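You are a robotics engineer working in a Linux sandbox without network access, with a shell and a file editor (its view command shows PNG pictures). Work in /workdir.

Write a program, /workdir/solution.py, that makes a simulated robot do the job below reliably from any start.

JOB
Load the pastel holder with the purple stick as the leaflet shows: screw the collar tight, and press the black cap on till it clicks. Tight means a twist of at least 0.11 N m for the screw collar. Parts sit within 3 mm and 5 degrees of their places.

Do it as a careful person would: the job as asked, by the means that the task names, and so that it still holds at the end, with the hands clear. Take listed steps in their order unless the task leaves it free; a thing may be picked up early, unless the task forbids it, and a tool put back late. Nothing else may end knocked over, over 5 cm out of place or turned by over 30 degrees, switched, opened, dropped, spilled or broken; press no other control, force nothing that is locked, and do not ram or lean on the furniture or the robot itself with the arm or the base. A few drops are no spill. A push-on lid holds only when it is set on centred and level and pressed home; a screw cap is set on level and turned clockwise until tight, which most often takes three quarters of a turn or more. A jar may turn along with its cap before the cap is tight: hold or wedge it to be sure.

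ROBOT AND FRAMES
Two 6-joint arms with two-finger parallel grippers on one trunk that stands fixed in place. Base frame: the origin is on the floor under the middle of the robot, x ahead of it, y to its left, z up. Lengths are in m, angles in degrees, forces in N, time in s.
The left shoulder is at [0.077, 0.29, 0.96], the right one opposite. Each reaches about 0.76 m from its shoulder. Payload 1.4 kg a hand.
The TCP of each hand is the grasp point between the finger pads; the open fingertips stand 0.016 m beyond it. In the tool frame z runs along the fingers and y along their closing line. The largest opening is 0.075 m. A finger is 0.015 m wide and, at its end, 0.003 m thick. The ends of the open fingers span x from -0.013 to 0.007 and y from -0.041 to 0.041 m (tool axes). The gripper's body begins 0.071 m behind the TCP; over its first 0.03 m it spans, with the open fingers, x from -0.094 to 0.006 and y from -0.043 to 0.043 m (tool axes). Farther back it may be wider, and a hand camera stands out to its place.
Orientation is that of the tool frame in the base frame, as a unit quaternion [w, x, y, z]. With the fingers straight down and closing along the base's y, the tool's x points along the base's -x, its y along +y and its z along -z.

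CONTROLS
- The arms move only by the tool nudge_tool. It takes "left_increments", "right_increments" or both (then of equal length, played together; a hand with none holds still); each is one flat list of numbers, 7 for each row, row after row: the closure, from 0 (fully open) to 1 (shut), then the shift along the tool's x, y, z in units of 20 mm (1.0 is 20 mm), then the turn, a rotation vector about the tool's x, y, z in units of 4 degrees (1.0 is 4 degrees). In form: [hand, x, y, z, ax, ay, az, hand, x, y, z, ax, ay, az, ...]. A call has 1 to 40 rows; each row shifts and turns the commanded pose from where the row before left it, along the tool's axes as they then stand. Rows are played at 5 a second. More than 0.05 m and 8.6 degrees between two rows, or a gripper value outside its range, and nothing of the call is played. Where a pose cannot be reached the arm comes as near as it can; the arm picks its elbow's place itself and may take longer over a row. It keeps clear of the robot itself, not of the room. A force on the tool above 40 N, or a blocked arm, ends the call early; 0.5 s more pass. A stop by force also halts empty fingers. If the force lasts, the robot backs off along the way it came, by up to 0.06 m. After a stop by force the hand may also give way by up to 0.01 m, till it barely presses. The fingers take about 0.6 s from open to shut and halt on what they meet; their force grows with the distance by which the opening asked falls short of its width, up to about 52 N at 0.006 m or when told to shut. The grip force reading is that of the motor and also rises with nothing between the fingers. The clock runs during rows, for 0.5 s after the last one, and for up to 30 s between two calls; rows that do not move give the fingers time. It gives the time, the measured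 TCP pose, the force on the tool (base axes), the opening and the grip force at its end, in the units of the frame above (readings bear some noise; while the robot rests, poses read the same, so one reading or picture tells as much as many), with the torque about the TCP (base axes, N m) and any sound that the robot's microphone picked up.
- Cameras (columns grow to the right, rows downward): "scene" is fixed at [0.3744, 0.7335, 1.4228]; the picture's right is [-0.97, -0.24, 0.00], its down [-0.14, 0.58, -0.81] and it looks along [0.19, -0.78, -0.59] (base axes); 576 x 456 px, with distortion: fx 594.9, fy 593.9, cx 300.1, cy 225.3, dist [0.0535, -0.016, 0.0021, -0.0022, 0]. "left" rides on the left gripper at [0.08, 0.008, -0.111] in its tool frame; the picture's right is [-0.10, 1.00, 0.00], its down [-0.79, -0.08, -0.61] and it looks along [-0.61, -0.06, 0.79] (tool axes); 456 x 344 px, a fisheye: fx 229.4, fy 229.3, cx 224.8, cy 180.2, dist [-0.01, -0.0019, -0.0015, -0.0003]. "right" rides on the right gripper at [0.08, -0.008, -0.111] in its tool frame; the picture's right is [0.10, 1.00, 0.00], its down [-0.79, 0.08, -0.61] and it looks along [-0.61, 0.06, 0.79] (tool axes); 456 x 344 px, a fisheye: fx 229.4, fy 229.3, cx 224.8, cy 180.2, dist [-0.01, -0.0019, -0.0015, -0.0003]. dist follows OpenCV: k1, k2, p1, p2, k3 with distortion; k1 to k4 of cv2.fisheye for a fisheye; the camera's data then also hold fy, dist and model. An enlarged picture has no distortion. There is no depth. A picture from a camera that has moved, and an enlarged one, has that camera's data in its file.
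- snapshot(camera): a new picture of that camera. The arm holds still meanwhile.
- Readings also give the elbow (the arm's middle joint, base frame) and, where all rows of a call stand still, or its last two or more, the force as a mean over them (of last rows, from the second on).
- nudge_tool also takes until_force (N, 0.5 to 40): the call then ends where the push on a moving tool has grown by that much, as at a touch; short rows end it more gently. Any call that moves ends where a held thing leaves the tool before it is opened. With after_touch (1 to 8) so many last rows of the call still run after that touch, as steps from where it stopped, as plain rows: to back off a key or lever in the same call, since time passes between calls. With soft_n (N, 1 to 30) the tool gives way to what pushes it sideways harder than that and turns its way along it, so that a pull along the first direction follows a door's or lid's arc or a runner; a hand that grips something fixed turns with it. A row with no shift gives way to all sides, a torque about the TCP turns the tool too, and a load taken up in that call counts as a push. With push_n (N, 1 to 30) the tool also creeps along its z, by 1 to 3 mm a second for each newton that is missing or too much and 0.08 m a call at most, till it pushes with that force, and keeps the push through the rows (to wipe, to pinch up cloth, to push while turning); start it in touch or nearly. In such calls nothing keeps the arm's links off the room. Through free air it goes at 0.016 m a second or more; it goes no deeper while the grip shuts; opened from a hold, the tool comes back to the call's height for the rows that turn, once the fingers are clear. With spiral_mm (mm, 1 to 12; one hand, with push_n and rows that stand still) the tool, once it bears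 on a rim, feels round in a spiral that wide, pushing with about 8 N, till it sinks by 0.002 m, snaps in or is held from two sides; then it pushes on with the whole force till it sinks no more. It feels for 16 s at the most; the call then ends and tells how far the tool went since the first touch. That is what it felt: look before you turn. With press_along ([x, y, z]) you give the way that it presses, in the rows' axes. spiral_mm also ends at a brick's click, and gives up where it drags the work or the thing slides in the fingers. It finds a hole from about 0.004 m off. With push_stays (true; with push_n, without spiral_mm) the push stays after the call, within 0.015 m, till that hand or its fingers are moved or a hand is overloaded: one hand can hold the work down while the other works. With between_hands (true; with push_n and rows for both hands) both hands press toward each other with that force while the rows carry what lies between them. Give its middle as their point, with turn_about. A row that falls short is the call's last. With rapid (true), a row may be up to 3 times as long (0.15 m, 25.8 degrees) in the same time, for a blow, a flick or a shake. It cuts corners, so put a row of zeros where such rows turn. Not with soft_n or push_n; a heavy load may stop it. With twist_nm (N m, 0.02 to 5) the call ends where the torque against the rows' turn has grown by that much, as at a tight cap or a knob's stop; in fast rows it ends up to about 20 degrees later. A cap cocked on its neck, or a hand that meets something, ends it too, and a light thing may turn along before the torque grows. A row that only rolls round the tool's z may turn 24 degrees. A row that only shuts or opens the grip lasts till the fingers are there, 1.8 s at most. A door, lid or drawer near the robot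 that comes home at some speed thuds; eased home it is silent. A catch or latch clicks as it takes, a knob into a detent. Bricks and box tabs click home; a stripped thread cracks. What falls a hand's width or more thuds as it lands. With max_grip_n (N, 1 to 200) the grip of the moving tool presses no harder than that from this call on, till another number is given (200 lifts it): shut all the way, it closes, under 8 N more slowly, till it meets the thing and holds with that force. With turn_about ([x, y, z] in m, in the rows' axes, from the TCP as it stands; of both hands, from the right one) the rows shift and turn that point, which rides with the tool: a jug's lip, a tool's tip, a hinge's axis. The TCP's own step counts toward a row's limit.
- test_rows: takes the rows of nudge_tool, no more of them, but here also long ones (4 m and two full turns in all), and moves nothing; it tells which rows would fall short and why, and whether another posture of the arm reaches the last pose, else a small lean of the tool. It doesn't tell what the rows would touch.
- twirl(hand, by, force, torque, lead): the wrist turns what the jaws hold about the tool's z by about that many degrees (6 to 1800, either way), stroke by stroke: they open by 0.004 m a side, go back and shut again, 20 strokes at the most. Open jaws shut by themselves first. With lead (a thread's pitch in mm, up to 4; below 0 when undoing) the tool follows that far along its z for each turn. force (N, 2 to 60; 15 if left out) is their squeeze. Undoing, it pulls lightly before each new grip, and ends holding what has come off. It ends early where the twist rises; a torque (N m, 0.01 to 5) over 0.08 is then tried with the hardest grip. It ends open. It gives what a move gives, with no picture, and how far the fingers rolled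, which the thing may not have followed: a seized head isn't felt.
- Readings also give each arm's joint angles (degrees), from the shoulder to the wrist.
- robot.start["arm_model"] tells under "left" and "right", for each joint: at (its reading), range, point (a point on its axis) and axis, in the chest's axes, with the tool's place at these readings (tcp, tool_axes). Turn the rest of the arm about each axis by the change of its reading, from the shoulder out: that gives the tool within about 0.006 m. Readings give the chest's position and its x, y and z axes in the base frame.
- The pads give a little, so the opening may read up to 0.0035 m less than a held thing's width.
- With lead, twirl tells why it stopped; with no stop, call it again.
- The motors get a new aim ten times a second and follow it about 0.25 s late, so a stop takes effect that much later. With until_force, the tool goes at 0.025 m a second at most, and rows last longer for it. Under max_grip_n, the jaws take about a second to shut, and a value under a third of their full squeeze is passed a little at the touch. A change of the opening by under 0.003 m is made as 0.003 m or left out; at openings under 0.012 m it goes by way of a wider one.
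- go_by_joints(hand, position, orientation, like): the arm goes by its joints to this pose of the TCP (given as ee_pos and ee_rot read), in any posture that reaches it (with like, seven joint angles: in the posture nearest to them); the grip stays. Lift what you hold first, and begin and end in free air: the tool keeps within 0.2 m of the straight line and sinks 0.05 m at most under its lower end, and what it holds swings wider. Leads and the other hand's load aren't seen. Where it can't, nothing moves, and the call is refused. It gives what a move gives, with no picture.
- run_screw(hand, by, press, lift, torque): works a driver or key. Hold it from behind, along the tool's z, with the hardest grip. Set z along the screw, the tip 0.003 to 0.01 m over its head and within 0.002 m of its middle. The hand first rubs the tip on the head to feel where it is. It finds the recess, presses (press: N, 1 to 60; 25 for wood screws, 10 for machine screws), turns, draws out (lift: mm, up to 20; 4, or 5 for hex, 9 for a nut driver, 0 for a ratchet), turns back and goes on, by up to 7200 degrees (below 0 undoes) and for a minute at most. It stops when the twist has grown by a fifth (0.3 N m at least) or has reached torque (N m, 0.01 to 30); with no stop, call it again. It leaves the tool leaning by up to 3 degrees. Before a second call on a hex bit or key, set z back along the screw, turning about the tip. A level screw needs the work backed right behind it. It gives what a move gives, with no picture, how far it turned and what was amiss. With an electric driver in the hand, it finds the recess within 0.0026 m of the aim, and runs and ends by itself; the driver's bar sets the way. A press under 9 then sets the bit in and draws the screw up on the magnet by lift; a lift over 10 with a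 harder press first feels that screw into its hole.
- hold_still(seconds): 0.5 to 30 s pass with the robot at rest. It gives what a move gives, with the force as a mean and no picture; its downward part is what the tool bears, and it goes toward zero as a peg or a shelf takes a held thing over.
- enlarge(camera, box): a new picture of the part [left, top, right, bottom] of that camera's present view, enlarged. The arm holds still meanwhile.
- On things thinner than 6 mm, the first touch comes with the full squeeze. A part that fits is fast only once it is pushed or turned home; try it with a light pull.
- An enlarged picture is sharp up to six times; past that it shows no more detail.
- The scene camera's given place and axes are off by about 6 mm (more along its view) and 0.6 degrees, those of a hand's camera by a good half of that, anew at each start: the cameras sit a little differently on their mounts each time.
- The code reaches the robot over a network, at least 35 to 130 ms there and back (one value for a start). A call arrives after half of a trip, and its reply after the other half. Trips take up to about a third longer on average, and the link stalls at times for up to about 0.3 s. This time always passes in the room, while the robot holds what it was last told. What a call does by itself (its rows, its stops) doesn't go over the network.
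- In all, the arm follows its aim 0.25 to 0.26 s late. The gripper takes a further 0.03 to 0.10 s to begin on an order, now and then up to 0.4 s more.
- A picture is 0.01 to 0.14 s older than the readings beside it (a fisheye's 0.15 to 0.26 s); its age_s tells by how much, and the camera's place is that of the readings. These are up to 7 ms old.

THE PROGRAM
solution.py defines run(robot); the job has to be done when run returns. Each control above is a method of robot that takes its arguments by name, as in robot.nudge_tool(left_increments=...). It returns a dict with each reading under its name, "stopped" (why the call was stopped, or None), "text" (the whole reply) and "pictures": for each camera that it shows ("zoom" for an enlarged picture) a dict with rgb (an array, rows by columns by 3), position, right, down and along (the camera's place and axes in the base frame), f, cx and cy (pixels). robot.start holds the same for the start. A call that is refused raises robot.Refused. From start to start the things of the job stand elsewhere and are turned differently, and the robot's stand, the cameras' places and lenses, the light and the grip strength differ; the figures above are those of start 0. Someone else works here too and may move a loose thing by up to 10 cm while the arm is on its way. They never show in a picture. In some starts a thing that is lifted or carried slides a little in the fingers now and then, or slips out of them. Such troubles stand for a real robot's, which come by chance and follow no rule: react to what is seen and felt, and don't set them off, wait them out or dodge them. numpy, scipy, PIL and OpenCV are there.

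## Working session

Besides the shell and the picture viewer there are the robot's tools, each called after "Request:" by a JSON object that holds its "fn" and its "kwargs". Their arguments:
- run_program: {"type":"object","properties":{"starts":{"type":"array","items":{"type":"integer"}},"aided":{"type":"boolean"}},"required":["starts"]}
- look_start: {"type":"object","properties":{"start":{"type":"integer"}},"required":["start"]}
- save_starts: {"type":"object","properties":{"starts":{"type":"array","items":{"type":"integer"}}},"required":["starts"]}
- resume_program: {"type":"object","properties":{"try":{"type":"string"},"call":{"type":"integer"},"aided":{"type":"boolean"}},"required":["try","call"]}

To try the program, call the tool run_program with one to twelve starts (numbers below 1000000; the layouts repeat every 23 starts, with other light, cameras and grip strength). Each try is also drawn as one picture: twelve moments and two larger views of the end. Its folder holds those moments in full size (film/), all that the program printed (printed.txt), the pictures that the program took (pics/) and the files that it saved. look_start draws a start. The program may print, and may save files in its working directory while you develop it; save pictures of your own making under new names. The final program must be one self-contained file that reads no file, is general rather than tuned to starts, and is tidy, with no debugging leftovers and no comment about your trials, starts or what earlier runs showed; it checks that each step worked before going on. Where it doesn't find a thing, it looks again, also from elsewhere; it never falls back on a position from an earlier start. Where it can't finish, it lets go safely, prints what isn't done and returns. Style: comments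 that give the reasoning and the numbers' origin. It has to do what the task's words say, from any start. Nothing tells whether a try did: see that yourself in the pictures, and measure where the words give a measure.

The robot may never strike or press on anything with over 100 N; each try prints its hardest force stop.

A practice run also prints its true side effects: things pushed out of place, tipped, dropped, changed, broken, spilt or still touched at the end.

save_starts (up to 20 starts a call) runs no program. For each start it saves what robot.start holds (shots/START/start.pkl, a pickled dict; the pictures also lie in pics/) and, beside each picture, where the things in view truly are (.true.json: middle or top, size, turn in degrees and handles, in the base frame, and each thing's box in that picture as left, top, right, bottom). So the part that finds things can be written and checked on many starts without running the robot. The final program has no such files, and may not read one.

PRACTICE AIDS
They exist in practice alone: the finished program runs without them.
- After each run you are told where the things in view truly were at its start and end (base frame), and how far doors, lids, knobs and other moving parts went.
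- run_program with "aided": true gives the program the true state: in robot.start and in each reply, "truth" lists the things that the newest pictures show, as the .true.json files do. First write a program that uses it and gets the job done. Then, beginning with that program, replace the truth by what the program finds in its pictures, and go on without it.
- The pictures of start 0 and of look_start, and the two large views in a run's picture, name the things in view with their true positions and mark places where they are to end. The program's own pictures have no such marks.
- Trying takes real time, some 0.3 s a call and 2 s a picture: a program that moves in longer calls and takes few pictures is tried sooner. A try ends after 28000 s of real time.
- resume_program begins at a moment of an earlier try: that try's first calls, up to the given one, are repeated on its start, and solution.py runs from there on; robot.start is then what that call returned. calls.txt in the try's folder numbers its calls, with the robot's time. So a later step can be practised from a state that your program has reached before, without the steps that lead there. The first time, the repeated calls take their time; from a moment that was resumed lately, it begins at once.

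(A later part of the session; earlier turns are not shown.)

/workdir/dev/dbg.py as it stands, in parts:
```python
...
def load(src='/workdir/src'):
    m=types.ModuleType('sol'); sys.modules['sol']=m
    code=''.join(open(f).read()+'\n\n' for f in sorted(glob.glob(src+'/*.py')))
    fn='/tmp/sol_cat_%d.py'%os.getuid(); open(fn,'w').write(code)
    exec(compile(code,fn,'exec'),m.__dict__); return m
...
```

```bash
cd /workdir; cat src/g_job.py
```

```text
# ---------------------------------------------------------------- the job

# Where each part's close fit begins: its height on the part, and the part whose top it meets there.
FITS = {COLLET: (-0.014, BARREL), STICK: (-0.0275, COLLET), COLLAR: (0.0045, STICK), CAP: (-0.018, COLLAR)}
GRIP_FORCE = {COLLET: 20, STICK: 12, COLLAR: 25, CAP: 20}
PITCH_OF_THREAD = 1.5 * MM
TURNING_OPENING = 0.060
TIGHT = 0.20  # N m as read: the 0.11 that is asked, and 0.09 for the wrist's own friction
FINGERTIPS = np.array([0.007, 0.0, 0.016])  # the lowest point of the leaning hand, in the tool frame


class Job(Room):

    # ------------------------------------------------------------ planning

    def plan(self, part, may_insert=True):
        """(cost, arm, grasp on the part, grasp where it goes, None or the part where it is laid down).

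        A part goes straight into the holder if one grasp serves at both ends. Else it is first laid
        down on a free spot, turned so that the next grasp will.
        """
        shape, arms = part.shape, list(self.arms.values())
        obstacles = self.things(shape)
        rows = np.arange(len(GRASPS[shape]))
        first = rows[:len(LEANS)]
        seat = self.on_axis(shape, SEATS[shape] + 0.006)
        puts = np.array([grasp_costs(arm, seat, self.around(shape), first, upward=True) for arm in arms])
        puts[:, first] += 0.1 * np.abs(LEANS - 35 * DEG)[:, None]
        takes = np.array([grasp_costs(arm, part, obstacles, rows) for arm in arms])

        def best(takes, goals):
            total = takes.min(2) + goals.min(2)
            a, k = np.unravel_index(total.argmin(), total.shape)
            return total[a, k], arms[a], GRASPS[shape][k, takes[a, k].argmin()], GRASPS[shape][k, goals[a, k].argmin()]

        plans = [(*best(takes, puts + (0 if may_insert else np.inf)), None)]
        if plans[0][0] > 1.5:
            useful = np.isfinite(takes.min(2)) | np.isfinite(puts.min(2))
            for rest in self.resting_places(shape, obstacles):
                lays = np.array([grasp_costs(arm, rest, obstacles, rows[use]) for arm, use in zip(arms, useful)])
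                cost, *plan = best(takes, lays)
                plans.append((cost + 1.0 + 2 * min(best(lays, puts)[0], 3), *plan, rest))
        return min(plans, key=lambda plan: plan[0])

    def resting_places(self, shape, obstacles):
        """The part upright and lying in each direction, on the free spot that is easiest for each arm."""
        spots = apply(self.rig.board, [(x, y, 0) for x in (-0.08, -0.06, -0.03, 0.0) for y in np.arange(-0.18, 0.19, 0.02)])
        room = np.min([o.gap(spots + 0.01 * UP) for o in obstacles[1:]], 0)
        for arm in self.arms.values():
            reach = np.linalg.norm((spots - arm.base)[:, :2], axis=1)
            spot = spots[np.argmin(np.abs(reach - 0.36) + 8 * np.maximum(0.06 - room, 0))]
            for axis in (UP, *(level(heading) for heading in np.radians(np.arange(0, 360, 45)))):
                yield resting(shape, spot, axis, BOARD_Z)

    # ------------------------------------------------------------ taking and laying down

    def take(self, arm, part, grasp):
        shape = part.shape
        T = part.T @ grasp
        self.park(self.other(arm))
        arm.closure = 1 - (2 * shape.radius + SPARE) / OPEN
        self.travel(arm, shifted(T, 0.045 * way_out(T)))
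        self.orient(arm.hand)
        for distance in (0.03, 0.008):  # a second look, for it may be moved while the hand is on its way
            found = self.confirm(arm, part)
            if found is None or norm(found.at - part.at) > 0.012 or angle(found.axis, part.axis) > 12 * DEG:
                del self.loose[shape]
                raise Trouble(f'the {shape.name} is no longer where it was')
            T = shifted(turned(T, swing(part.axis, found.axis), part.at), found.at - part.at)
            part = self.loose[shape] = found
            arm.move(shifted(T, distance * way_out(T)), step=0.008)
        arm.aim(PAD * UP, apply(T, PAD * UP), 1.0 * MM)
        arm.sink(PAD * UP, apply(T, PAD * UP)[2])
        del self.loose[shape]
        arm.grip(0, GRIP_FORCE[shape], rows=6)
        held = part.moved(inverse(arm.tool()))
        # The pads have centred it and set it square to the closing line.
        self.held[arm] = standing(shape, held.at * [1, 0, 1], held.axis * [1, 0, 1])
        self.check_hold(arm)
        arm.move(shifted(arm.tool(), 0.04 * UP))

    def holds(self, arm):
        """Whether the fingers still stand as wide as the part; the pads give by up to 3.5 mm."""
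        return arm in self.held and -4 * MM < arm.opening - 2 * self.held[arm].shape.radius < 1.5 * MM

    def check_hold(self, arm):
        if not self.holds(arm):
            raise Trouble(f'the {self.held[arm].shape.name} is not in the fingers')

    def let_go(self, arm):
        self.held.pop(arm, None)
        width = arm.opening
        if arm.closure == 1 and width > 5 * MM:
            arm.grip(width + 0.008, rows=2)
            arm.grip(width + SPARE, rows=1)
        T = arm.tool()
        arm.move(shifted(T, 0.05 * way_out(T)), step=0.008)

    def holding_pose(self, arm, near, point, goal, axis):
        """The tool pose, turned like near, that has the held part along the axis and a point of it at the goal."""
        T = turned(near, swing(self.held[arm].moved(near).axis, axis), near[:3, 3])
        return shifted(T, goal - apply(T, point))

    def lay(self, arm, rest, grasp):
        middle = self.held[arm].at
        T = self.holding_pose(arm, rest.T @ grasp, middle, rest.at, rest.axis)
        self.travel(arm, shifted(T, 0.04 * UP))
        self.orient(arm.hand)
        self.check_hold(arm)
        arm.move(shifted(T, 0.008 * UP))
        arm.sink(middle, rest.at[2] - 0.5 * MM)
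        self.let_go(arm)

    def lay_aside(self, arm):
        """Lays the held part down in whichever way is easiest."""
        held = self.held[arm]
        shape, obstacles = held.shape, self.things()
        # The row of grasps that is most like the present hold has the same axis and middle in the tool frame.
        in_hand = np.linalg.inv(GRASPS[shape][:, 0])
        row = np.argmin(np.linalg.norm(in_hand[:, :3, 2] - held.axis, axis=1)
                        + 10 * np.linalg.norm(in_hand[:, :3, 3] - held.at, axis=1))
        costs = [(grasp_costs(arm, rest, obstacles, [row])[row], rest) for rest in self.resting_places(shape, obstacles)]
        spins, rest = min(costs, key=lambda option: option[0].min())
        self.lay(arm, rest, GRASPS[shape][row, spins.argmin()])

    def recover(self):
        """After a mishap: lays down what is still held and takes both hands away."""
        for arm in sorted(self.arms.values(), key=self.holds):
            for step in (self.unload, self.park):
                try:
                    step(arm)
                except Trouble as trouble:
                    print(trouble)

    def unload(self, arm):
        arm.relax()
        if self.holds(arm):
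            arm.move(shifted(arm.tool(), 0.04 * UP), step=0.006)
            self.lay_aside(arm)
        elif arm in self.held or arm.tool()[2, 3] < 0.92:
            self.let_go(arm)

    # ------------------------------------------------------------ putting in

    def insert(self, arm, grasp):
        """Sets the held part in or on the holder and lets go."""
        shape = self.held[arm].shape
        near = self.on_axis(shape, SEATS[shape]).T @ grasp
        height, mate = FITS[shape]
        stack = self.stack()
        top = max(stack.values(), key=lambda part: part.end(1)[2])

        def hover(gap):
            return self.holding_pose(arm, near, self.held[arm].end(-1), top.end(1) + gap * UP, UP)

        self.travel(arm, hover(0.03))
        arm.move(hover(0.014))
        self.orient(arm.hand)
        self.watch(arm, stack[mate].end(1), azimuth(near[:3, 2] - near[:3, 0]))
        aims = misses = 0
        for _ in range(20):
            self.check_hold(arm)
            self.gauge(arm, stack)
            held, tool = self.held[arm], arm.tool()
            tip, mouth = held.at + height * held.axis, stack[mate].end(1)
            above = apply(tool, held.end(-1))[2] - top.end(1)[2]
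            if angle(held.moved(tool).axis, UP) > (3 if above > 0 else 6) * DEG:
                arm.move(shifted(tool, max(0.008 - above, 0) * UP), hover(0.012), step=0.004)
            elif shape in (COLLAR, CAP) and above > 0:  # these first pass over the stick, with 4 mm of room or more
                arm.aim(held.end(-1), top.end(1), 1.2 * MM)
                arm.sink(held.end(-1), top.end(1)[2] - 0.003)
                arm.move(self.holding_pose(arm, near, tip, mouth + 0.006 * UP, UP), step=0.003)
            elif aims < 2 and arm.miss(tip, mouth) > (0.45 + 0.15 * aims) * MM:
                arm.aim(tip, mouth, 0.35 * MM)
                aims += 1
            else:
                if misses > 1:  # the measurement itself may be off: feel round it
                    arm.aim(tip, mouth + 0.7 * MM * level(2.2 * misses), 0.3 * MM)
                if arm.sink(tip, mouth[2] - 0.005) < 2 * MM:
                    break
                arm.rise(0.006)
                aims, misses = 0, misses + 1
        else:
            raise Trouble(f'the {shape.name} does not go on')
        # On down, till it is nearly seated or the fingers nearly touch the holder.
        T = self.holding_pose(arm, near, held.at, flat(mouth) + (stack[BARREL].at[2] + RESTS[shape]) * UP, UP)
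        for gap in np.arange(1 * MM, arm.tool()[2, 3] - T[2, 3] - 1 * MM, 1 * MM):
            if clearance(shifted(T, gap * UP)[None], hand_solids(arm.opening), stack.values())[0] > 1.5 * MM:
                arm.move(shifted(T, gap * UP), step=0.003)
                break
        self.let_go(arm)

    def sits(self, shape):
        """Looks whether the part sits in its place. One that sits too high is noted, to be taken off again."""
        part, height = self.seat_of(shape)
        if part is not None and height < RESTS[shape] + 2 * MM:
            self.seated[shape] = RESTS[shape]
        elif part is not None:
            self.loose[shape] = part
        return shape in self.seated

    def shift(self, shape, may_insert):
        """Takes the part and puts it in the holder or on a better spot. True if it was taken to the holder."""
        part = self.find(shape)
        cost, arm, grasp, goal_grasp, rest = self.plan(part, may_insert and shape not in self.doubtful)
        if not np.isfinite(cost):
            raise Trouble(f'no hand can take the {shape.name} where it is')
        self.take(arm, part, grasp)
        if rest is None:
            self.offered.add(shape)
            self.insert(arm, goal_grasp)
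        else:
            self.lay(arm, rest, goal_grasp)
            self.inspect([shape], rest.at)

    def fit(self, shape):
        """Takes the part from wherever it is into the holder."""
        while not (shape in self.offered and shape not in self.loose and self.sits(shape)):
            self.offered.discard(shape)
            self.count_try()
            self.track_board()
            self.shift(shape, True)

    def make_room(self):
        """Moves those parts to a free spot that the holder would hem in once it has grown."""
        for index, shape in enumerate(PARTS):
            if shape in self.loose and index > 0:
                now = self.loose, self.seated
                self.loose = {s: part for s, part in self.loose.items() if s in PARTS[index:]}
                self.seated = {s: SEATS[s] for s in (BARREL, *PARTS[:index])}
                later = self.plan(self.loose[shape])[0]
                self.loose, self.seated = now
                if not np.isfinite(later) and np.isfinite(self.plan(self.loose[shape], False)[0]):
                    self.shift(shape, False)

    # ------------------------------------------------------------ screwing and pressing

    def collar_pose(self, heading, lean):
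        return self.stack()[COLLAR].T @ grasp_pose(HOLD_HEIGHTS[COLLAR][0], lean, heading)

    def sweep(self, leans, most):
        """The arm and lean that can turn the collar farthest, with the first and last heading."""
        headings = np.radians(np.arange(110, -111, -5))
        options = []
        for arm in self.arms.values():
            for lean in leans:
                poses = np.array([self.collar_pose(heading, lean) for heading in headings])
                costs = pose_costs(arm, poses, TURNING_OPENING, self.around(), way_out(poses))
                for first, last in zip(*np.triu_indices(len(headings), 3)):
                    span = headings[first] - headings[last]
                    if span <= most + DEG:
                        options.append((0.3 * costs[first:last + 1].max() - span, arm, lean, headings[first], headings[last]))
        cost, *best = min(options, key=lambda option: option[0])
        if not np.isfinite(cost):
            raise Trouble('no hand can turn the collar')
        return best

    def screw(self):
        """Runs the collar down, stroke by stroke. The barrel is loose in its socket: a push on the
        collar keeps it from turning along.
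        """
        arm, lean, first, last = self.sweep(np.radians([35, 45]), 115 * DEG)
        self.park(self.other(arm))
        arm.closure = 1 - TURNING_OPENING / OPEN
        for heading in (last, first):
            T = self.collar_pose(heading, lean)
            self.travel(arm, shifted(T, 0.05 * way_out(T)))
            self.orient(arm.hand)
        arc = np.linspace(first, last, 2 + int((first - last) / (5 * DEG)))
        left = self.seated[COLLAR] - SEATS[COLLAR]
        strokes = int(np.ceil(1.08 * left / PITCH_OF_THREAD * 2 * np.pi / (first - last)))
        push = (-9 * UP, PAD * UP)
        for stroke in range(strokes):
            arm.move(*[self.collar_pose(h, lean) for h in (arc[::-1] if stroke else arc[:1])], turn=7 * DEG)
            arm.grip(0, 200, rows=2)
            arm.press(push, 0.25, 1)
            arm.follow(arm.line(*[self.collar_pose(h, lean) for h in arc[1:]], turn=6 * DEG), push)
            arm.press(push, 0.75, 0)
            arm.grip(TURNING_OPENING, rows=1)
            self.seated[COLLAR] -= left / strokes
        self.let_go(arm)

    def tighten(self):
        """Wedges the barrel in its socket with a push down and aside, and turns. Returns the least of two twists."""
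        arm, lean, first, last = self.sweep(np.radians([30, 35, 40]), 40 * DEG)
        self.park(self.other(arm))
        arm.closure = 1 - TURNING_OPENING / OPEN
        T = self.collar_pose(first, lean)
        self.travel(arm, shifted(T, 0.04 * way_out(T)))
        twists = []
        for _ in range(2):
            arm.move(T, step=0.008)
            arm.grip(0, 200, rows=2)
            push = (7 * unit(flat(T[:3, 3] - arm.base)) - 20 * UP, PAD * UP)
            arm.press(push, 0.15, 0.6)
            for _ in range(2):
                arm.press(push, 1, 1)
            wedged = arm.tool()
            middle = apply(wedged, PAD * UP)
            axis = unit(middle - self.stack()[BARREL].end(-1))
            arm.follow(arm.line(*[turned(wedged, rot(axis * a), middle) for a in np.linspace(0, last - first, 12)[1:]]), push)
            twists.append(arm.reading('ft_torque')[2])
            arm.press(push, 0.75, 0)
            arm.grip(TURNING_OPENING, rows=1)
        self.let_go(arm)
        return min(twists)

    def fasten(self):
        """Screws the collar till it is seen to be down and felt to be tight."""
        while True:
            self.count_try()
            self.track_board()
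            if self.seated[COLLAR] > SEATS[COLLAR] + 0.1 * MM:
                self.screw()
            twist = self.tighten()
            _, height = self.seat_of(COLLAR)
            if height is None:
                raise Trouble('the collar is not seen on the barrel')
            if twist > TIGHT and height < SEATS[COLLAR] + 0.8 * MM:
                self.seated[COLLAR] = SEATS[COLLAR]
                return
            self.seated[COLLAR] = np.clip(height, SEATS[COLLAR] + 0.5 * MM, RESTS[COLLAR])

    def press_cap(self):
        """Presses on the cap's middle with the fingertips, harder and harder, till it clicks."""
        while not any('snap' in sound or 'click' in sound for sound in self.rig.sounds):
            self.count_try()
            cap = self.stack()[CAP]
            options = [(arm, shifted(pose(R, cap.end(1)), -R @ FINGERTIPS))
                       for lean in np.radians(np.arange(10, 50, 5)) for arm in self.arms.values()
                       for R in [tool_axes(azimuth(cap.at - arm.base), lean)]]
            # The more upright the hand, the less its soft wrist gives way.
            arm, T = min(options, key=lambda o: pose_costs(o[0], o[1][None], 0.008, self.around(), UP)[0]
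                         + 2 * angle(o[1][:3, 2], -UP))
            self.park(self.other(arm))
            arm.closure = 1 - 0.008 / OPEN
            self.travel(arm, shifted(T, 0.03 * UP))
            self.orient(arm.hand)
            arm.move(shifted(T, 0.008 * UP))
            arm.aim(FINGERTIPS, cap.end(1), 1.0 * MM)
            arm.sink(FINGERTIPS, cap.end(1)[2] - 1 * MM)
            heard = len(self.rig.sounds)
            for force in (6, 10, 14, 18, 22, 26):
                arm.press((-force * UP, FINGERTIPS), 1, 1)
                if len(self.rig.sounds) > heard:
                    break
            arm.relax()
            arm.rise(0.04)

    # ------------------------------------------------------------ the whole

    def __init__(self, robot):
        super().__init__(robot)
        self.offered = set()  # the parts that were last taken to the holder
        self.tries = 0

    def count_try(self):
        self.tries += 1
        if self.tries > 12:
            raise GiveUp

    def persist(self, step, *arguments):
        """Does the step, beginning anew after each mishap."""
        self.tries = 0
        while True:
            try:
                return step(*arguments)
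            except Trouble as trouble:
                print(trouble)
                self.recover()
                self.count_try()


class GiveUp(Exception):
    """A step has been tried often enough."""


def run(robot):
    job = Job(robot)
    steps = [('finding the parts', job.find, COLLET),
             ('making room', job.make_room),
             ('putting the collet in', job.fit, COLLET),
             ('putting the purple stick in', job.fit, STICK),
             ('setting the collar on', job.fit, COLLAR),
             ('screwing the collar tight', job.fasten),
             ('setting the cap on', job.fit, CAP),
             ('pressing the cap home', job.press_cap)]
    try:
        job.locate_board()
    except Trouble as trouble:
        print(f'Nothing is done: {trouble}.')
        return
    try:
        while steps:
            job.persist(*steps[0][1:])
            steps.pop(0)
    except GiveUp:
        print('Not done:', ', '.join(name for name, *_ in steps))
    job.recover()
```

```bash
cd /workdir; cat dev/full.py dev/dbg.py; cat solution.py; cat dev/t40.py
```

```text
from dbg import *
def instrument(spy):
    S.print=lambda *a: (spy.p('PRINT',*a),print(*[str(x)[:110] for x in a]))
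    def shown(s): spy.show('collet','purple','collar','cap','barrel','board')
    def loose(s): spy.p('   LOOSE',fmt(s.loose),[x.name for x in s.doubtful])
    trace(spy,S.Job,['fit','plan','take','lay','insert','screw','tighten','sweep','press_cap','fasten','sits','seat_of','inspect','search','confirm','recover','lay_aside','make_room','track_board'],
          {**{k:shown for k in('sits','seat_of','search','press_cap')},'inspect':loose})
    trace(spy,S.Arm,['sink','miss']); trace(spy,S.Rig,['calibrate','calibrate_mount','board_shift']); hook_fits(spy)
    rec=S.recognise
    def recognise(views,shapes,point,reach,floors,others):
        spy.k+=1; dump(([slim(v) for v in views],shapes,point,reach,floors,others,dict(spy.truth)),'rec%03d.pkl'%spy.k)
        r=rec(views,shapes,point,reach,floors,others); spy.p('  REC',spy.k,fmt(r))
        cv2.imwrite('rec%03d.jpg'%spy.k,np.hstack([cv2.resize(draw(v,[r[2]]),(560,560)) for v in views])); return r
    S.recognise=recognise
    uv=S.upright_vote
    def vote(views,part):
        r=uv(views,part); spy.p('  vote %.1f'%r); return r
    S.upright_vote=vote
    rf=S.Room.refit
    def refit(view,part):
        r=rf(view,part); spy.k+=1; cv2.imwrite('ref%03d.jpg'%spy.k,draw(view,[r])); spy.p('  REFIT',spy.k,fmt(r),fmt(evidence([view],r,()))); return r
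    S.Room.refit=staticmethod(refit)
    per=S.Job.persist
    def persist(self,step,*a):
        ck(self,step.__name__+''.join('_'+x.name.split()[-1] for x in a)); return per(self,step,*a)
    S.Job.persist=persist
def go(robot):
    spy=Spy(robot); instrument(spy)
    try: S.run(spy)
    except Exception: spy.p(traceback.format_exc()); print(traceback.format_exc()[-300:])
    spy.p('END')
def resume(robot,fn,steps):
    spy,j=unck(robot,fn); instrument(spy); j.rig.reply=robot.start
    try:
        for n,*a in steps: j.persist(getattr(j,n),*a)
        j.recover()
    except Exception: spy.p(traceback.format_exc()); print(traceback.format_exc()[-300:])
    spy.p('END')
"""dev harness: concatenates src/*.py, logs calls, checkpoints"""
import glob,pickle,sys,time,os,numpy as np,cv2,copy,types,traceback
def load(src='/workdir/src'):
    m=types.ModuleType('sol'); sys.modules['sol']=m
    code=''.join(open(f).read()+'\n\n' for f in sorted(glob.glob(src+'/*.py')))
    fn='/tmp/sol_cat_%d.py'%os.getuid(); open(fn,'w').write(code)
    exec(compile(code,fn,'exec'),m.__dict__); return m
S=load(); globals().update({k:v for k,v in S.__dict__.items() if not k.startswith('__')})
np.set_printoptions(precision=1,suppress=True,linewidth=220)
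SHAPES=['BARREL','COLLET','STICK','COLLAR','CAP','BOARD','BLOCK','RACK','LEAFLET','FINGER_TIP','FINGER_ROOT','FOREARM']
NAMES={BARREL:'holder barrel',COLLET:'collet',STICK:'purple pastel stick',COLLAR:'screw collar',CAP:'holder cap'}
class PK(pickle.Pickler):
    def persistent_id(s,o):
        if isinstance(o,(Convex,Turned)):
            for n in SHAPES:
                if o is getattr(S,n): return n
            for i,h in enumerate(S.HAND):
                if o is h: return i
        if isinstance(o,Spy): return 'spy'
class UP_(pickle.Unpickler):
    def persistent_load(s,n): return None if n=='spy' else S.HAND[n] if isinstance(n,int) else getattr(S,n)
def dump(o,fn):
    with open(fn,'wb') as f: PK(f).dump(o)
def undump(fn): return UP_(open(fn,'rb')).load()
class Spy:
    def __init__(s,robot,n=0):
        s.r=robot; s.start=robot.start; s.Refused=robot.Refused; s.n=n; s.f=open('log.txt','w'); s.truth={}; s.take(robot.start); s.quiet=False; s.k=0; s.t0=time.time()
    def take(s,r):
        for t in r.get('truth') or []: s.truth[t['name']]=t
    def p(s,*a): print(*a,file=s.f); s.f.flush()
    def __getattr__(s,name):
        def f(**kw):
            r=getattr(s.r,name)(**kw); s.n+=1; s.take(r)
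            if 't' in r and (not s.quiet or r['stopped']):
                hs=[h for h in('left','right') if h+'_increments' in kw or kw.get('hand')==h] or ['left','right']
                ex={k:v for k,v in r.items() if not k.startswith(('left_','right_','chest','left joints','right joints','stop')) and k not in('text','t','pictures','truth')}
                for h in hs: s.p('   #%d t%.0f %s%s'%(s.n,r['t'],h[0],'' if name=='nudge_tool' else ' '+name),np.array(r[h+'_ee_pos'])*1e3,'F',np.array(r.get(h+'_mean force',r[h+'_contact_force'])),'M',r[h+'_ft_torque'],'op %.0f/%.0f'%(r[h+'_opening']*1e3,r[h+'_grasp_force']),('STOP '+r['stopped']) if r['stopped'] else '',ex or '')
            return r
        return f
    def show(s,*names):
        s.p('   TRUE',*['%s %s y%d t%d |'%(n.split()[-1],np.array(t['centre'])*1e3,t['yaw'],t['tilt']) for n,t in s.truth.items() if any(k in n for k in names)])
def draw(view,things,scale=1,others=(),color=(0,0,255)):
    im=cv2.resize(np.clip(view.rgb[...,::-1],0,255).astype(np.uint8),None,fx=scale,fy=scale,interpolation=cv2.INTER_CUBIC)
    for t in things:
        P,_=shown_edges(view,t,(*things,*others))
        for u in view.project(P): cv2.circle(im,tuple(int(round(a*4)) for a in (u+.5)*scale-.5),3,color,-1,cv2.LINE_AA,2)
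    return im
def wire(view,things,im=None,color=(0,255,255),scale=1):
    if im is None: im=cv2.resize(np.clip(view.rgb[...,::-1],0,255).astype(np.uint8),None,fx=scale,fy=scale,interpolation=cv2.INTER_CUBIC)
    for t in things:
        if not hasattr(t.shape,'corners'): continue
        C=t.shape.corners; on=np.abs(C@t.shape.planes[:,:3].T+t.shape.planes[:,3])<2e-5
        for i in range(len(C)):
            for j in range(i):
                if (on[i]&on[j]).sum()>=2:
                    u=(view.project(apply(t.T,np.linspace(C[i],C[j],8)))+.5)*scale-.5
                    if np.abs(u).max()<5000: cv2.polylines(im,[np.round(u*4).astype(np.int32)],False,color,1,cv2.LINE_AA,2)
    return im
def gam(im,g=0.55): return (255*(im/255.)**g).astype(np.uint8)
def last(): return sorted(glob.glob('/workdir/runs/*'))[-1]
def true_thing(t,shape):
    ax=np.cos(t['tilt']*DEG)*UP+np.sin(t['tilt']*DEG)*level(t['yaw']*DEG)
    return standing(shape,np.array(t['centre']),ax)
def slim(view):
    v=copy.copy(view); v.rgb=np.clip(np.round(v.rgb),0,255).astype(np.uint8); v.smooth=None; v.__dict__.pop('cache',None); return v
def fat(v):
    v.rgb=v.rgb.astype(np.float32); v.smooth=cv2.GaussianBlur(v.rgb,(0,0),0.7 if v.model else 1.0); return v
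def fmt(x):
    if isinstance(x,Thing): return '%s%s%s'%(x.shape.name.split()[-1],x.at*1e3,x.axis*100)
    if isinstance(x,Turned): return x.name
    if isinstance(x,Arm): return x.hand
    if isinstance(x,(float,np.floating)): return '%.4f'%x
    if isinstance(x,np.ndarray): return ('T%s z%s x%s'%(x[:3,3]*1e3,x[:3,2]*100,x[:3,0]*100)) if x.shape==(4,4) else str(x*1e3) if x.size<8 else 'arr'
    if isinstance(x,(list,tuple)): return '('+', '.join(fmt(y) for y in x)+')'
    if isinstance(x,dict): return fmt(list(x.values()))
    if isinstance(x,View): return 'view'
    return str(x)
def trace(spy,cls,names,after=None):
    for n in names:
        if not hasattr(cls,n): continue
        def mk(n,f):
            def g(self,*a,**k):
                if cls is S.Job: spy.p('>',n,*[fmt(x) for x in a],'#%d'%spy.n)
                t=time.process_time(); r=f(self,*a,**k); spy.p('<' if cls is S.Job else '  <',n,fmt(r),'cpu %.1f'%(time.process_time()-t))
                if after and n in after: after[n](self)
                return r
            return g
        setattr(cls,n,mk(n,getattr(cls,n)))
def hook_fits(spy,save=True):
    f=S.fit_things
    def g(views,things,cov,reach,others=(),**kw):
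        big=len(things)>1
        if big and save: spy.k+=1; dump(([slim(v) for v in views],things,cov,reach,others,dict(spy.truth)),'fit%03d.pkl'%spy.k)
        r=f(views,things,cov,reach,others,**kw)
        if big:
            if save: cv2.imwrite('fit%03d.jpg'%spy.k,np.hstack([cv2.resize(draw(v,things),(560,560)) for v in views]))
            spy.p('  FIT',spy.k,r*100)
            for t in things:
                u=spy.truth.get(NAMES[t.shape]); spy.p('       ',fmt(t),*(['true',np.array(u['centre'])*1e3,u['tilt']] if u else []))
        return r
    S.fit_things=g
def ck(j,name,**extra):
    spy=j.rig.robot; dump((spy.n,j,extra),'ck_%s.pkl'%name); spy.p('CHECKPOINT',name,'call',spy.n)
def unck(robot,fn):
    n,j,extra=undump('/workdir/runs/'+fn); spy=Spy(robot,n) if robot else None; j.rig.robot=spy
    return spy,j
import sys; sys.path.insert(0,'/workdir/dev')
from dbg import *
def run(robot):
    spy=Spy(robot); spy.quiet=True; g=Rig(spy); out=[]; rng=np.random.default_rng(1)
    for h in ('left','right'):
        a=g.arms[h]; s=a.side
        for r,z,hd,lean in [(.36,.93,-.3,15),(.47,.92,-.4,37),(.5,.93,-.5,82),(.55,.94,-.2,55),(.45,.93,.3,45)]:
            q0=a.joints_for(pose(tool_axes(hd*s,lean*DEG),flat(a.base)+r*level(-.25*s)+z*UP))
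            a.play_joints(np.linspace(a.read_joints(),q0,10)[1:])
            for way in (np.array([1,-1,1,1,1,1]),)*1+(np.array([-1,1,-1,-1,-1,-1]),np.array([1,-1,-1,1,-1,1]),np.array([-1,1,1,-1,1,-1]),np.array([1,-1,1,1,1,1])):
                q=a.read_joints(); amp=np.array([1.5,3,3,4,4,4])*DEG
                c=q0+way*amp*.6
                a.play_joints(list(np.linspace(q,c,5)[1:])+[c]); q1=a.read_joints(); a.relax(); q2=a.read_joints()
                out.append((h,lean,q,c,q1,q2))
        a.play_joints(np.linspace(a.read_joints(),a.joints_for(pose(tool_axes(0,.2),a.base+[.22,0,.09])),10)[1:])
    pickle.dump(out,open('lag.pkl','wb'))
from sv import *
from t20 import R
POSES=undump('/workdir/dev/poses.pkl')
def job(k):
    fn='/tmp/job%d.pkl'%k
    if not os.path.exists(fn):
        b,w,z,at,tr=survey(k); from t28 import fixtures
        V=list(w.values()); dump((b,find_border(V,b,fixtures(b),paper,.09,.3)[1],find_border(V,b,fixtures(b),mat,-.3,-.115)[1],at),fn)
    b,L,E,at=undump(fn); from t20 import truth
    c=truth(k)['loading board']['centre']; D=pose(np.eye(3),[c[0],c[1],BOARD_Z])@inverse(b)
    j=Job(R(k)); j.rig.board=D@b; j.leaflet=D@L; j.edge=D@E; tr=truth(k)
    for s in PARTS:
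        axis=UP if s is STICK or tr[NAMES[s]]['tilt']==0 else POSES[k,s.name].moved(D).axis*(-1 if (k,s)==(8,COLLET) else 1)
        if tr[NAMES[s]]['tilt']==90: axis=unit(flat(axis))
        j.loose[s]=standing(s,np.array(tr[NAMES[s]]['centre']),axis)
        if tr[NAMES[s]]['tilt'] in (0,90): j.loose[s]=resting(s,j.loose[s].at,axis,j.floors(j.loose[s].at,0)[0])
    return j
def lean(g): return np.degrees(np.arctan2(np.cross(g[:3,1],g[:3,2])@UP,-g[2,2]))
if __name__=='__main__':
  for k in map(int,sys.argv[1:]):
    j=job(k); out='%2d: '%k
    for shape in PARTS:
        for n in range(3):
            t=time.time(); cost,arm,g1,g2,rest=j.plan(j.loose[shape])
            out+='%s %.1f %s%+.0f%s (%.0fs) '%(shape.name[-6:],cost,arm.hand[0],lean(g1),' RELAY' if rest else '',time.time()-t)
            if rest is None or not np.isfinite(cost): break
            j.loose[shape]=rest
        del j.loose[shape]; j.seated[shape]=SEATS[shape]; out+='| '
        if shape is COLLAR:
            for L,m in (([35,45],115),([30,35,40],40)):
                a,l,f,e=j.sweep(np.radians(L),m*DEG); out+='[%s %.0f %.0f..%.0f] '%(a.hand[0],l/DEG,f/DEG,e/DEG)
    print(out,flush=True)
```

```bash
cd /workdir/dev; cat > t50.py <<'E'
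from dbg import *
np.set_printoptions(precision=2,suppress=True,linewidth=220)
for k in (15,3,6,12,38,41):
    D=pickle.load(open(f'/workdir/runs/026_start{k}/lag.pkl','rb'))
    print('start',k)
    for h in ('left','right'):
        d=[x for x in D if x[0]==h]
        for p in range(5):
            e=d[p*5:p*5+5]
            q,c,q1,q2=[np.array([x[i] for x in e])/DEG for i in (2,3,4,5)]
            lag=c-q1; way=np.sign(c-q)
            up=np.array([lag[way[:,j]>0,j].mean() for j in range(6)]); dn=np.array([lag[way[:,j]<0,j].mean() for j in range(6)])
            print(h[0],e[0][1],'drag',(up-dn)/2,'bias',(up+dn)/2,'relax',(q2-q1).mean(0))
E
python t50.py
```

```text
start 15
l 15 drag [0.38 1.09 0.92 0.76 0.76 0.55] bias [-0.02 -0.09 -0.11 -0.22 -0.04  0.04] relax [-0.    0.01 -0.02  0.02 -0.01  0.04]
l 37 drag [0.28 0.99 0.74 0.97 0.81 0.59] bias [-0.09 -0.09  0.03 -0.19 -0.13  0.02] relax [ 0.02  0.01  0.    0.02 -0.03  0.04]
l 82 drag [0.28 1.15 0.92 1.1  0.8  0.75] bias [-0.09 -0.15 -0.08 -0.01 -0.13 -0.05] relax [ 0.04  0.07 -0.   -0.1   0.03 -0.06]
l 55 drag [0.4  1.18 0.89 1.21 0.78 0.58] bias [-0.11 -0.13  0.09 -0.19 -0.01  0.02] relax [ 0.01  0.03 -0.02 -0.02 -0.03  0.02]
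l 45 drag [0.4  1.06 0.72 1.02 0.71 0.64] bias [-0.05 -0.21  0.3  -0.33  0.13 -0.06] relax [ 0.06  0.03  0.01 -0.02  0.04  0.03]
r 15 drag [0.32 0.92 0.88 0.66 0.64 0.62] bias [-0.16 -0.17 -0.06 -0.03 -0.25 -0.16] relax [ 0.01  0.    0.01 -0.    0.02  0.02]
r 37 drag [0.42 0.99 0.9  0.95 0.61 0.69] bias [-0.04 -0.15  0.   -0.14 -0.04  0.02] relax [-0.05  0.03 -0.01  0.   -0.03 -0.01]
r 82 drag [0.34 1.04 0.65 0.89 0.66 0.78] bias [-0.11 -0.18 -0.2   0.08 -0.17  0.03] relax [-0.    0.   -0.01 -0.03 -0.03  0.04]
r 55 drag [0.35 1.11 0.76 0.95 0.68 0.68] bias [ 0.06  0.07 -0.42  0.37  0.06  0.12] relax [-0.02 -0.    0.06  0.04  0.01 -0.03]
r 45 drag [0.4  1.06 0.49 0.97 0.75 0.84] bias [-0.07 -0.2  -0.23  0.32 -0.08  0.05] relax [-0.02 -0.01  0.01 -0.13 -0.   -0.01]
start 3
l 15 drag [0.34 1.11 0.83 0.56 0.53 0.6 ] bias [ 0.03 -0.14 -0.17 -0.13  0.05 -0.01] relax [-0.06 -0.    0.01 -0.   -0.05 -0.03]
l 37 drag [0.27 0.96 0.83 1.05 0.49 0.49] bias [ 0.   -0.12 -0.01 -0.16  0.1   0.02] relax [-0.01  0.02 -0.    0.   -0.03  0.  ]
l 82 drag [0.33 1.16 0.75 0.88 0.5  0.53] bias [-0.05 -0.32 -0.08  0.34 -0.08  0.12] relax [ 0.02  0.02 -0.01 -0.    0.04  0.01]
l 55 drag [0.27 1.2  0.84 0.91 0.6  0.61] bias [-0.02 -0.11 -0.28  0.29  0.    0.05] relax [0.01 0.02 0.04 0.06 0.02 0.01]
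l 45 drag [0.36 1.04 0.66 0.78 0.76 0.63] bias [ 0.07 -0.26 -0.11  0.11  0.22  0.1 ] relax [-0.03  0.03  0.02 -0.08 -0.01 -0.  ]
r 15 drag [0.34 1.   0.95 0.73 0.6  0.55] bias [ 0.07 -0.04 -0.24  0.11  0.03  0.07] relax [-0.04  0.01  0.01  0.    0.01 -0.  ]
r 37 drag [0.3  1.07 0.59 1.03 0.66 0.58] bias [ 0.03 -0.14 -0.11  0.13 -0.05  0.08] relax [-0.05  0.02  0.01  0.02 -0.03 -0.01]
r 82 drag [0.23 1.09 0.75 0.67 0.67 0.57] bias [ 0.07 -0.35 -0.16  0.38  0.14  0.03] relax [-0.05  0.04  0.02 -0.04 -0.04  0.  ]
r 55 drag [0.31 1.16 0.65 1.24 0.78 0.56] bias [ 0.01 -0.06 -0.24  0.23 -0.08  0.07] relax [-0.04  0.03 -0.   -0.02 -0.05 -0.04]
r 45 drag [0.29 1.13 0.64 1.02 0.91 0.53] bias [-0.05 -0.14 -0.33  0.32 -0.07  0.06] relax [-0.03  0.04  0.02 -0.03 -0.   -0.02]
start 6
l 15 drag [0.33 1.1  0.77 0.72 0.59 0.57] bias [ 0.05 -0.17  0.08 -0.06  0.12  0.13] relax [-0.03  0.03  0.01 -0.03 -0.03  0.01]
l 37 drag [0.36 1.1  0.72 1.01 0.6  0.55] bias [-0.11 -0.1   0.19 -0.12 -0.1   0.  ] relax [ 0.01  0.02  0.   -0.03  0.01  0.  ]
l 82 drag [0.31 1.28 0.84 0.86 0.43 0.55] bias [-0.01 -0.09 -0.03  0.24  0.06 -0.09] relax [ 0.01  0.08 -0.01 -0.04  0.01  0.  ]
l 55 drag [0.4  1.33 0.87 0.75 0.51 0.48] bias [-0.05 -0.02 -0.22  0.14  0.09  0.05] relax [0.04 0.02 0.02 0.06 0.01 0.03]
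l 45 drag [0.34 1.27 0.85 0.87 0.66 0.57] bias [ 0.02 -0.15 -0.1   0.    0.17 -0.02] relax [ 0.01  0.02  0.02 -0.02  0.    0.01]
r 15 drag [0.31 0.89 0.86 0.73 0.63 0.68] bias [-0.1  -0.02 -0.26 -0.04 -0.02 -0.1 ] relax [ 0.02  0.01 -0.    0.03 -0.    0.  ]
r 37 drag [0.34 1.16 0.78 0.92 0.73 0.67] bias [-0.03 -0.01 -0.25  0.   -0.06 -0.05] relax [ 0.    0.02 -0.   -0.   -0.02 -0.01]
r 82 drag [0.26 1.17 0.9  0.82 0.53 0.57] bias [-0.05 -0.21 -0.11  0.22  0.02  0.04] relax [ 0.    0.03 -0.01 -0.01 -0.04 -0.04]
r 55 drag [0.28 1.23 0.9  0.97 0.59 0.64] bias [-0.04 -0.04 -0.14 -0.03  0.07 -0.02] relax [-0.01  0.01  0.    0.   -0.03  0.01]
r 45 drag [0.25 1.22 0.99 0.98 0.64 0.68] bias [-0.07 -0.25 -0.1  -0.15  0.01 -0.14] relax [ 0.01  0.    0.02 -0.01 -0.03  0.02]
start 12
l 15 drag [0.3  1.06 0.81 0.5  0.67 0.53] bias [ 0.02 -0.   -0.03 -0.05 -0.09 -0.03] relax [-0.06  0.01  0.   -0.02 -0.06 -0.02]
l 37 drag [0.29 1.06 0.57 0.97 0.49 0.52] bias [ 0.06 -0.04  0.09 -0.11 -0.03  0.01] relax [-0.05  0.02  0.02 -0.04  0.01 -0.08]
l 82 drag [0.27 1.19 0.69 0.89 0.51 0.45] bias [ 0.07 -0.12 -0.01  0.24 -0.02 -0.1 ] relax [-0.05  0.02  0.02 -0.03 -0.03  0.  ]
l 55 drag [0.24 1.23 1.05 0.93 0.48 0.57] bias [ 0.1   0.02 -0.27  0.08  0.04 -0.01] relax [-0.08  0.    0.02  0.04 -0.05 -0.01]
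l 45 drag [0.36 1.18 0.96 0.68 0.54 0.49] bias [-0.02 -0.13 -0.12  0.04  0.04  0.03] relax [-0.06  0.03  0.01 -0.04 -0.02 -0.02]
r 15 drag [0.39 1.08 0.77 0.76 0.61 0.67] bias [ 0.02 -0.04 -0.13 -0.12 -0.03  0.01] relax [-0.03 -0.    0.    0.02 -0.03 -0.02]
r 37 drag [0.3  1.03 0.88 0.93 0.57 0.69] bias [ 0.09  0.05 -0.33 -0.06  0.01  0.03] relax [-0.06  0.02 -0.02  0.03  0.04  0.  ]
r 82 drag [0.22 1.09 0.71 0.72 0.6  0.61] bias [ 0.14  0.2  -0.25 -0.14  0.18 -0.01] relax [-0.1  -0.02  0.03 -0.   -0.03 -0.04]
r 55 drag [0.4  1.2  0.84 1.05 0.57 0.71] bias [ 0.17  0.02 -0.21 -0.19  0.16  0.07] relax [-0.12  0.01 -0.01  0.08 -0.01  0.01]
r 45 drag [0.31 1.3  0.75 0.89 0.68 0.58] bias [ 0.18  0.01 -0.18 -0.34  0.23  0.13] relax [-0.1  -0.03 -0.01 -0.01  0.01  0.  ]
start 38
l 15 drag [0.36 1.12 0.68 0.68 0.79 0.55] bias [ 0.02 -0.42  0.11 -0.2  -0.06 -0.06] relax [-0.    0.03 -0.02 -0.03 -0.03 -0.01]
l 37 drag [0.33 1.03 0.96 1.07 0.84 0.64] bias [-0.02 -0.33  0.08 -0.03 -0.14  0.01] relax [-0.01  0.03 -0.   -0.   -0.05  0.05]
l 82 drag [0.34 1.07 0.82 0.88 0.84 0.56] bias [-0.11 -0.33  0.09  0.17 -0.13 -0.03] relax [ 0.01  0.03 -0.02 -0.   -0.   -0.  ]
l 55 drag [0.31 1.21 0.94 1.03 0.69 0.55] bias [-0.01 -0.16 -0.02 -0.15  0.05  0.04] relax [ 0.02  0.03 -0.03 -0.01  0.02 -0.  ]
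l 45 drag [0.35 1.12 0.82 1.13 0.79 0.54] bias [ 0.03 -0.24  0.04 -0.18  0.19 -0.06] relax [-0.01  0.02  0.02  0.01  0.06 -0.01]
r 15 drag [0.35 0.98 0.77 0.66 0.59 0.8 ] bias [-0.05 -0.11 -0.07 -0.11 -0.11 -0.13] relax [ 0.    0.   -0.01 -0.02 -0.01  0.01]
r 37 drag [0.3  1.05 0.71 0.78 0.64 0.67] bias [ 0.03  0.14 -0.38  0.18  0.    0.01] relax [-0.03 -0.    0.    0.04 -0.   -0.02]
r 82 drag [0.27 1.16 0.71 0.94 0.52 0.71] bias [ 0.07 -0.02 -0.18  0.22  0.07  0.06] relax [-0.02  0.   -0.    0.03  0.01 -0.01]
r 55 drag [0.36 1.26 0.76 0.95 0.61 0.64] bias [ 0.01  0.07 -0.29 -0.13 -0.04 -0.02] relax [-0.02  0.01  0.02 -0.02  0.03 -0.01]
r 45 drag [0.32 1.09 0.53 1.13 0.82 0.8 ] bias [ 0.07 -0.08  0.05 -0.22  0.2   0.  ] relax [ 0.02 -0.    0.02 -0.08  0.07 -0.01]
start 41
l 15 drag [0.42 1.11 0.88 0.85 0.66 0.71] bias [ 0.04 -0.06 -0.02 -0.22  0.02  0.01] relax [-0.    0.01  0.01 -0.03 -0.02  0.02]
l 37 drag [0.29 1.05 0.75 1.09 0.65 0.63] bias [ 0.02  0.2  -0.18  0.02 -0.16  0.03] relax [-0.05 -0.01  0.01 -0.04 -0.01  0.01]
l 82 drag [0.26 1.04 0.69 0.95 0.55 0.65] bias [ 0.01 -0.1  -0.08  0.33 -0.08 -0.02] relax [-0.02  0.01  0.01  0.   -0.04  0.01]
l 55 drag [0.32 1.26 0.86 1.04 0.61 0.73] bias [ 0.02  0.13 -0.38 -0.02  0.02 -0.02] relax [0.01 0.   0.03 0.01 0.   0.03]
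l 45 drag [0.32 1.2  0.93 1.01 0.65 0.66] bias [-0.03 -0.07 -0.15 -0.08  0.1  -0.02] relax [-0.04  0.01  0.   -0.02  0.01 -0.05]
r 15 drag [0.24 1.1  0.55 0.66 0.81 0.59] bias [ 0.09 -0.18  0.09 -0.29  0.03  0.06] relax [-0.04  0.03 -0.   -0.01  0.02 -0.  ]
r 37 drag [0.32 1.22 0.75 0.82 0.83 0.64] bias [-0.01  0.   -0.34 -0.04 -0.13 -0.01] relax [-0.02  0.    0.02 -0.02 -0.03  0.01]
r 82 drag [0.36 1.32 0.7  1.09 0.65 0.58] bias [ 0.   -0.21  0.    0.23 -0.1  -0.02] relax [ 0.    0.04  0.01 -0.02  0.02  0.01]
r 55 drag [0.35 1.28 0.91 0.82 0.69 0.72] bias [ 0.09 -0.13  0.08 -0.23  0.05  0.04] relax [-0.03  0.05 -0.04  0.05 -0.   -0.01]
r 45 drag [0.4  1.09 0.73 1.02 0.93 0.71] bias [ 0.15 -0.28  0.07  0.    0.2   0.14] relax [-0.07  0.03 -0.01 -0.01  0.04 -0.02]
```

```bash
cd /workdir/runs/025_start15; grep -n "^> \|^< \|PRINT\|CHECK" log.txt | cut -c1-200 | head -120
```

```text
1:CHECKPOINT find_collet call 1
2:> search 0.3600 #1
21:> inspect (purple stick) [408.  88. 760.] #19
28:< inspect None cpu 1.3
30:> inspect (cap) [ 378. -215.  760.] #25
38:< inspect None cpu 1.6
40:> inspect (collar, collet) [ 459. -290.  760.] #32
47:< inspect None cpu 1.5
49:> inspect (collet) [ 561. -116.  760.] #38
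56:< inspect None cpu 1.5
58:< search None cpu 10.5
60:CHECKPOINT g call 44
61:> make_room #44
62:> plan stick[405.6  88.3 775.5][ -0.1  -0.1 100. ] #44
63:< plan (0.0044, right, T[-3.1 -3.7 22.3] z[ 39.1  46.6 -79.3] x[-51.  -60.8 -60.9], T[-4.2 -2.4 22.3] z[ 52.7  30.4 -79.3] x[-68.7 -39.7 -60.9], None) cpu 1.3
64:> plan collar[ 459.2 -280.6  755.5][ -0.1  -0.  100. ] #44
65:< plan (0.2548, right, T[-4.2  2.4  4.3] z[ 52.7 -30.4 -79.3] x[-68.7  39.7 -60.9], T[-4.2 -2.4  4.3] z[ 52.7  30.4 -79.3] x[-68.7 -39.7 -60.9], None) cpu 0.7
66:> plan cap[ 386.7 -225.6  761.6][ 67.  -74.3   0.1] #44
67:< plan (0.2706, right, T[-5.1  6.1  5. ] z[ 63.7 -75.9 -13.1] x[ -8.4  10.  -99.1], T[-5.1 -6.1  5. ] z[ 63.7  75.9 -13.1] x[ -8.4 -10.  -99.1], None) cpu 0.5
68:< make_room None cpu 2.6
69:CHECKPOINT g_collet call 44
70:> fit collet #44
71:> track_board #44
73:< track_board None cpu 0.0
74:> plan collet[ 546.3 -109.9  762.5][  1.2   0.4 100. ] True #45
75:< plan (0.0044, right, T[-4.6 -1.7 14.3] z[ 57.2  20.8 -79.3] x[-74.6 -27.1 -60.9], T[-4.2 -2.4 14.3] z[ 52.7  30.4 -79.3] x[-68.7 -39.7 -60.9], None) cpu 0.6
76:> take right collet[ 546.3 -109.9  762.5][  1.2   0.4 100. ] T[-4.6 -1.7 14.3] z[ 57.2  20.8 -79.3] x[-74.6 -27.1 -60.9] #45
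79:> confirm right collet[ 546.3 -109.9  762.5][  1.2   0.4 100. ] #47
81:< confirm collet[ 550.6 -108.   759. ][  0.   0. 100.] cpu 0.1
83:> confirm right collet[ 550.6 -108.   759. ][  0.   0. 100.] #49
85:< confirm collet[ 549.6 -107.4  759. ][  0.    0.1 100. ] cpu 0.1
100:< take None cpu 0.3
101:> insert right T[-4.2 -2.4 14.3] z[ 52.7  30.4 -79.3] x[-68.7 -39.7 -60.9] #60
150:< insert None cpu 0.9
151:> sits collet #93
152:> seat_of collet #93
156:< seat_of (collet[507.2 -31.2 850.4][  1.4   0.2 100. ], 0.0506) cpu 0.2
158:< sits True cpu 0.2
160:< fit None cpu 2.0
161:CHECKPOINT g_stick call 95
162:> fit purple stick #95
163:> track_board #95
165:< track_board None cpu 0.0
166:> plan stick[405.6  88.3 775.5][ -0.1  -0.1 100. ] True #96
167:< plan (0.0044, right, T[-3.1 -3.7 22.3] z[ 39.1  46.6 -79.3] x[-51.  -60.8 -60.9], T[-4.2 -2.4 22.3] z[ 52.7  30.4 -79.3] x[-68.7 -39.7 -60.9], None) cpu 1.6
168:> take right stick[405.6  88.3 775.5][ -0.1  -0.1 100. ] T[-3.1 -3.7 22.3] z[ 39.1  46.6 -79.3] x[-51.  -60.8 -60.9] #96
172:> confirm right stick[405.6  88.3 775.5][ -0.1  -0.1 100. ] #99
174:< confirm stick[405.7  89.9 775.5][ -0.    0.1 100. ] cpu 0.1
176:> confirm right stick[405.7  89.9 775.5][ -0.    0.1 100. ] #101
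178:< confirm stick[402.8  90.6 775.5][ -0.1   0.1 100. ] cpu 0.1
193:< take None cpu 0.4
194:> insert right T[-4.2 -2.4 22.3] z[ 52.7  30.4 -79.3] x[-68.7 -39.7 -60.9] #112
256:< insert None cpu 1.1
257:> sits purple stick #152
258:> seat_of purple stick #152
263:< seat_of (stick[509.1 -30.3 867.8][  0.1  -0.  100. ], 0.0682) cpu 0.2
265:< sits True cpu 0.2
267:< fit None cpu 3.4
268:CHECKPOINT g_collar call 154
269:> fit collar #154
270:> track_board #154
272:< track_board None cpu 0.0
273:> plan collar[ 459.2 -280.6  755.5][ -0.1  -0.  100. ] True #155
274:< plan (0.2548, right, T[-4.2  2.4  4.3] z[ 52.7 -30.4 -79.3] x[-68.7  39.7 -60.9], T[-4.2 -2.4  4.3] z[ 52.7  30.4 -79.3] x[-68.7 -39.7 -60.9], None) cpu 0.8
275:> take right collar[ 459.2 -280.6  755.5][ -0.1  -0.  100. ] T[-4.2  2.4  4.3] z[ 52.7 -30.4 -79.3] x[-68.7  39.7 -60.9] #155
279:> confirm right collar[ 459.2 -280.6  755.5][ -0.1  -0.  100. ] #158
281:< confirm collar[ 458.9 -281.8  755.5][ -0.  -0. 100.] cpu 0.1
283:> confirm right collar[ 458.9 -281.8  755.5][ -0.  -0. 100.] #160
285:< confirm collar[ 459.5 -282.3  755.5][ -0.   0. 100.] cpu 0.1
299:< take None cpu 0.4
300:> insert right T[-4.2 -2.4  4.3] z[ 52.7  30.4 -79.3] x[-68.7 -39.7 -60.9] #170
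388:< insert None cpu 2.1
389:> sits collar #220
390:> seat_of collar #220
396:< seat_of (collar[507.2 -30.5 864. ][ -0.8  -0.7 100. ], 0.0643) cpu 0.3
398:< sits True cpu 0.3
400:< fit None cpu 3.6
401:CHECKPOINT g call 222
402:> fasten #222
403:> track_board #222
405:< track_board None cpu 0.0
406:> screw #223
407:> sweep [610.9 785.4] 2.0071 #223
408:< sweep (right, 0.7854, 1.5708, -0.4363) cpu 0.1
481:< screw None cpu 4.7
482:> tighten #295
483:> sweep [523.6 610.9 698.1] 0.6981 #295
484:< sweep (left, 0.6109, -0.2618, -0.9599) cpu 0.2
504:< tighten 0.2800 cpu 2.2
505:> seat_of collar #314
513:< seat_of (collar[506.  -33.1 861.6][ -0.6   0.5 100. ], 0.0600) cpu 0.4
515:< fasten None cpu 7.4
516:CHECKPOINT g_cap call 318
517:> fit cap #318
518:> track_board #318
520:< track_board None cpu 0.0
521:> plan cap[ 386.7 -225.6  761.6][ 67.  -74.3   0.1] True #319
522:< plan (0.2706, right, T[-5.1  6.1  5. ] z[ 63.7 -75.9 -13.1] x[ -8.4  10.  -99.1], T[-5.1 -6.1  5. ] z[ 63.7  75.9 -13.1] x[ -8.4 -10.  -99.1], None) cpu 0.6
523:> take right cap[ 386.7 -225.6  761.6][ 67.  -74.3   0.1] T[-5.1  6.1  5. ] z[ 63.7 -75.9 -13.1] x[ -8.4  10.  -99.1] #319
527:> confirm right cap[ 386.7 -225.6  761.6][ 67.  -74.3   0.1] #322
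529:< confirm cap[ 384.9 -227.7  761.6][ 67.2 -74.1  -0.1] cpu 0.1
531:> confirm right cap[ 384.9 -227.7  761.6][ 67.2 -74.1  -0.1] #324
533:< confirm cap[ 383.9 -227.9  761.6][ 67.1 -74.1  -0.1] cpu 0.1
545:< take None cpu 0.4
546:> insert right T[-5.1 -6.1  5. ] z[ 63.7  75.9 -13.1] x[ -8.4 -10.  -99.1] #333
713:< insert None cpu 4.3
714:> sits cap #424
715:> seat_of cap #424
722:< seat_of (cap[507.2 -31.3 888.6][ -0.6  -0.2 100. ], 0.0879) cpu 0.3
724:< sits True cpu 0.3
726:< fit None cpu 5.6
727:CHECKPOINT g call 426
728:> press_cap #426
757:< press_cap None cpu 0.4
759:> recover #447
763:< recover None cpu 0.1
```

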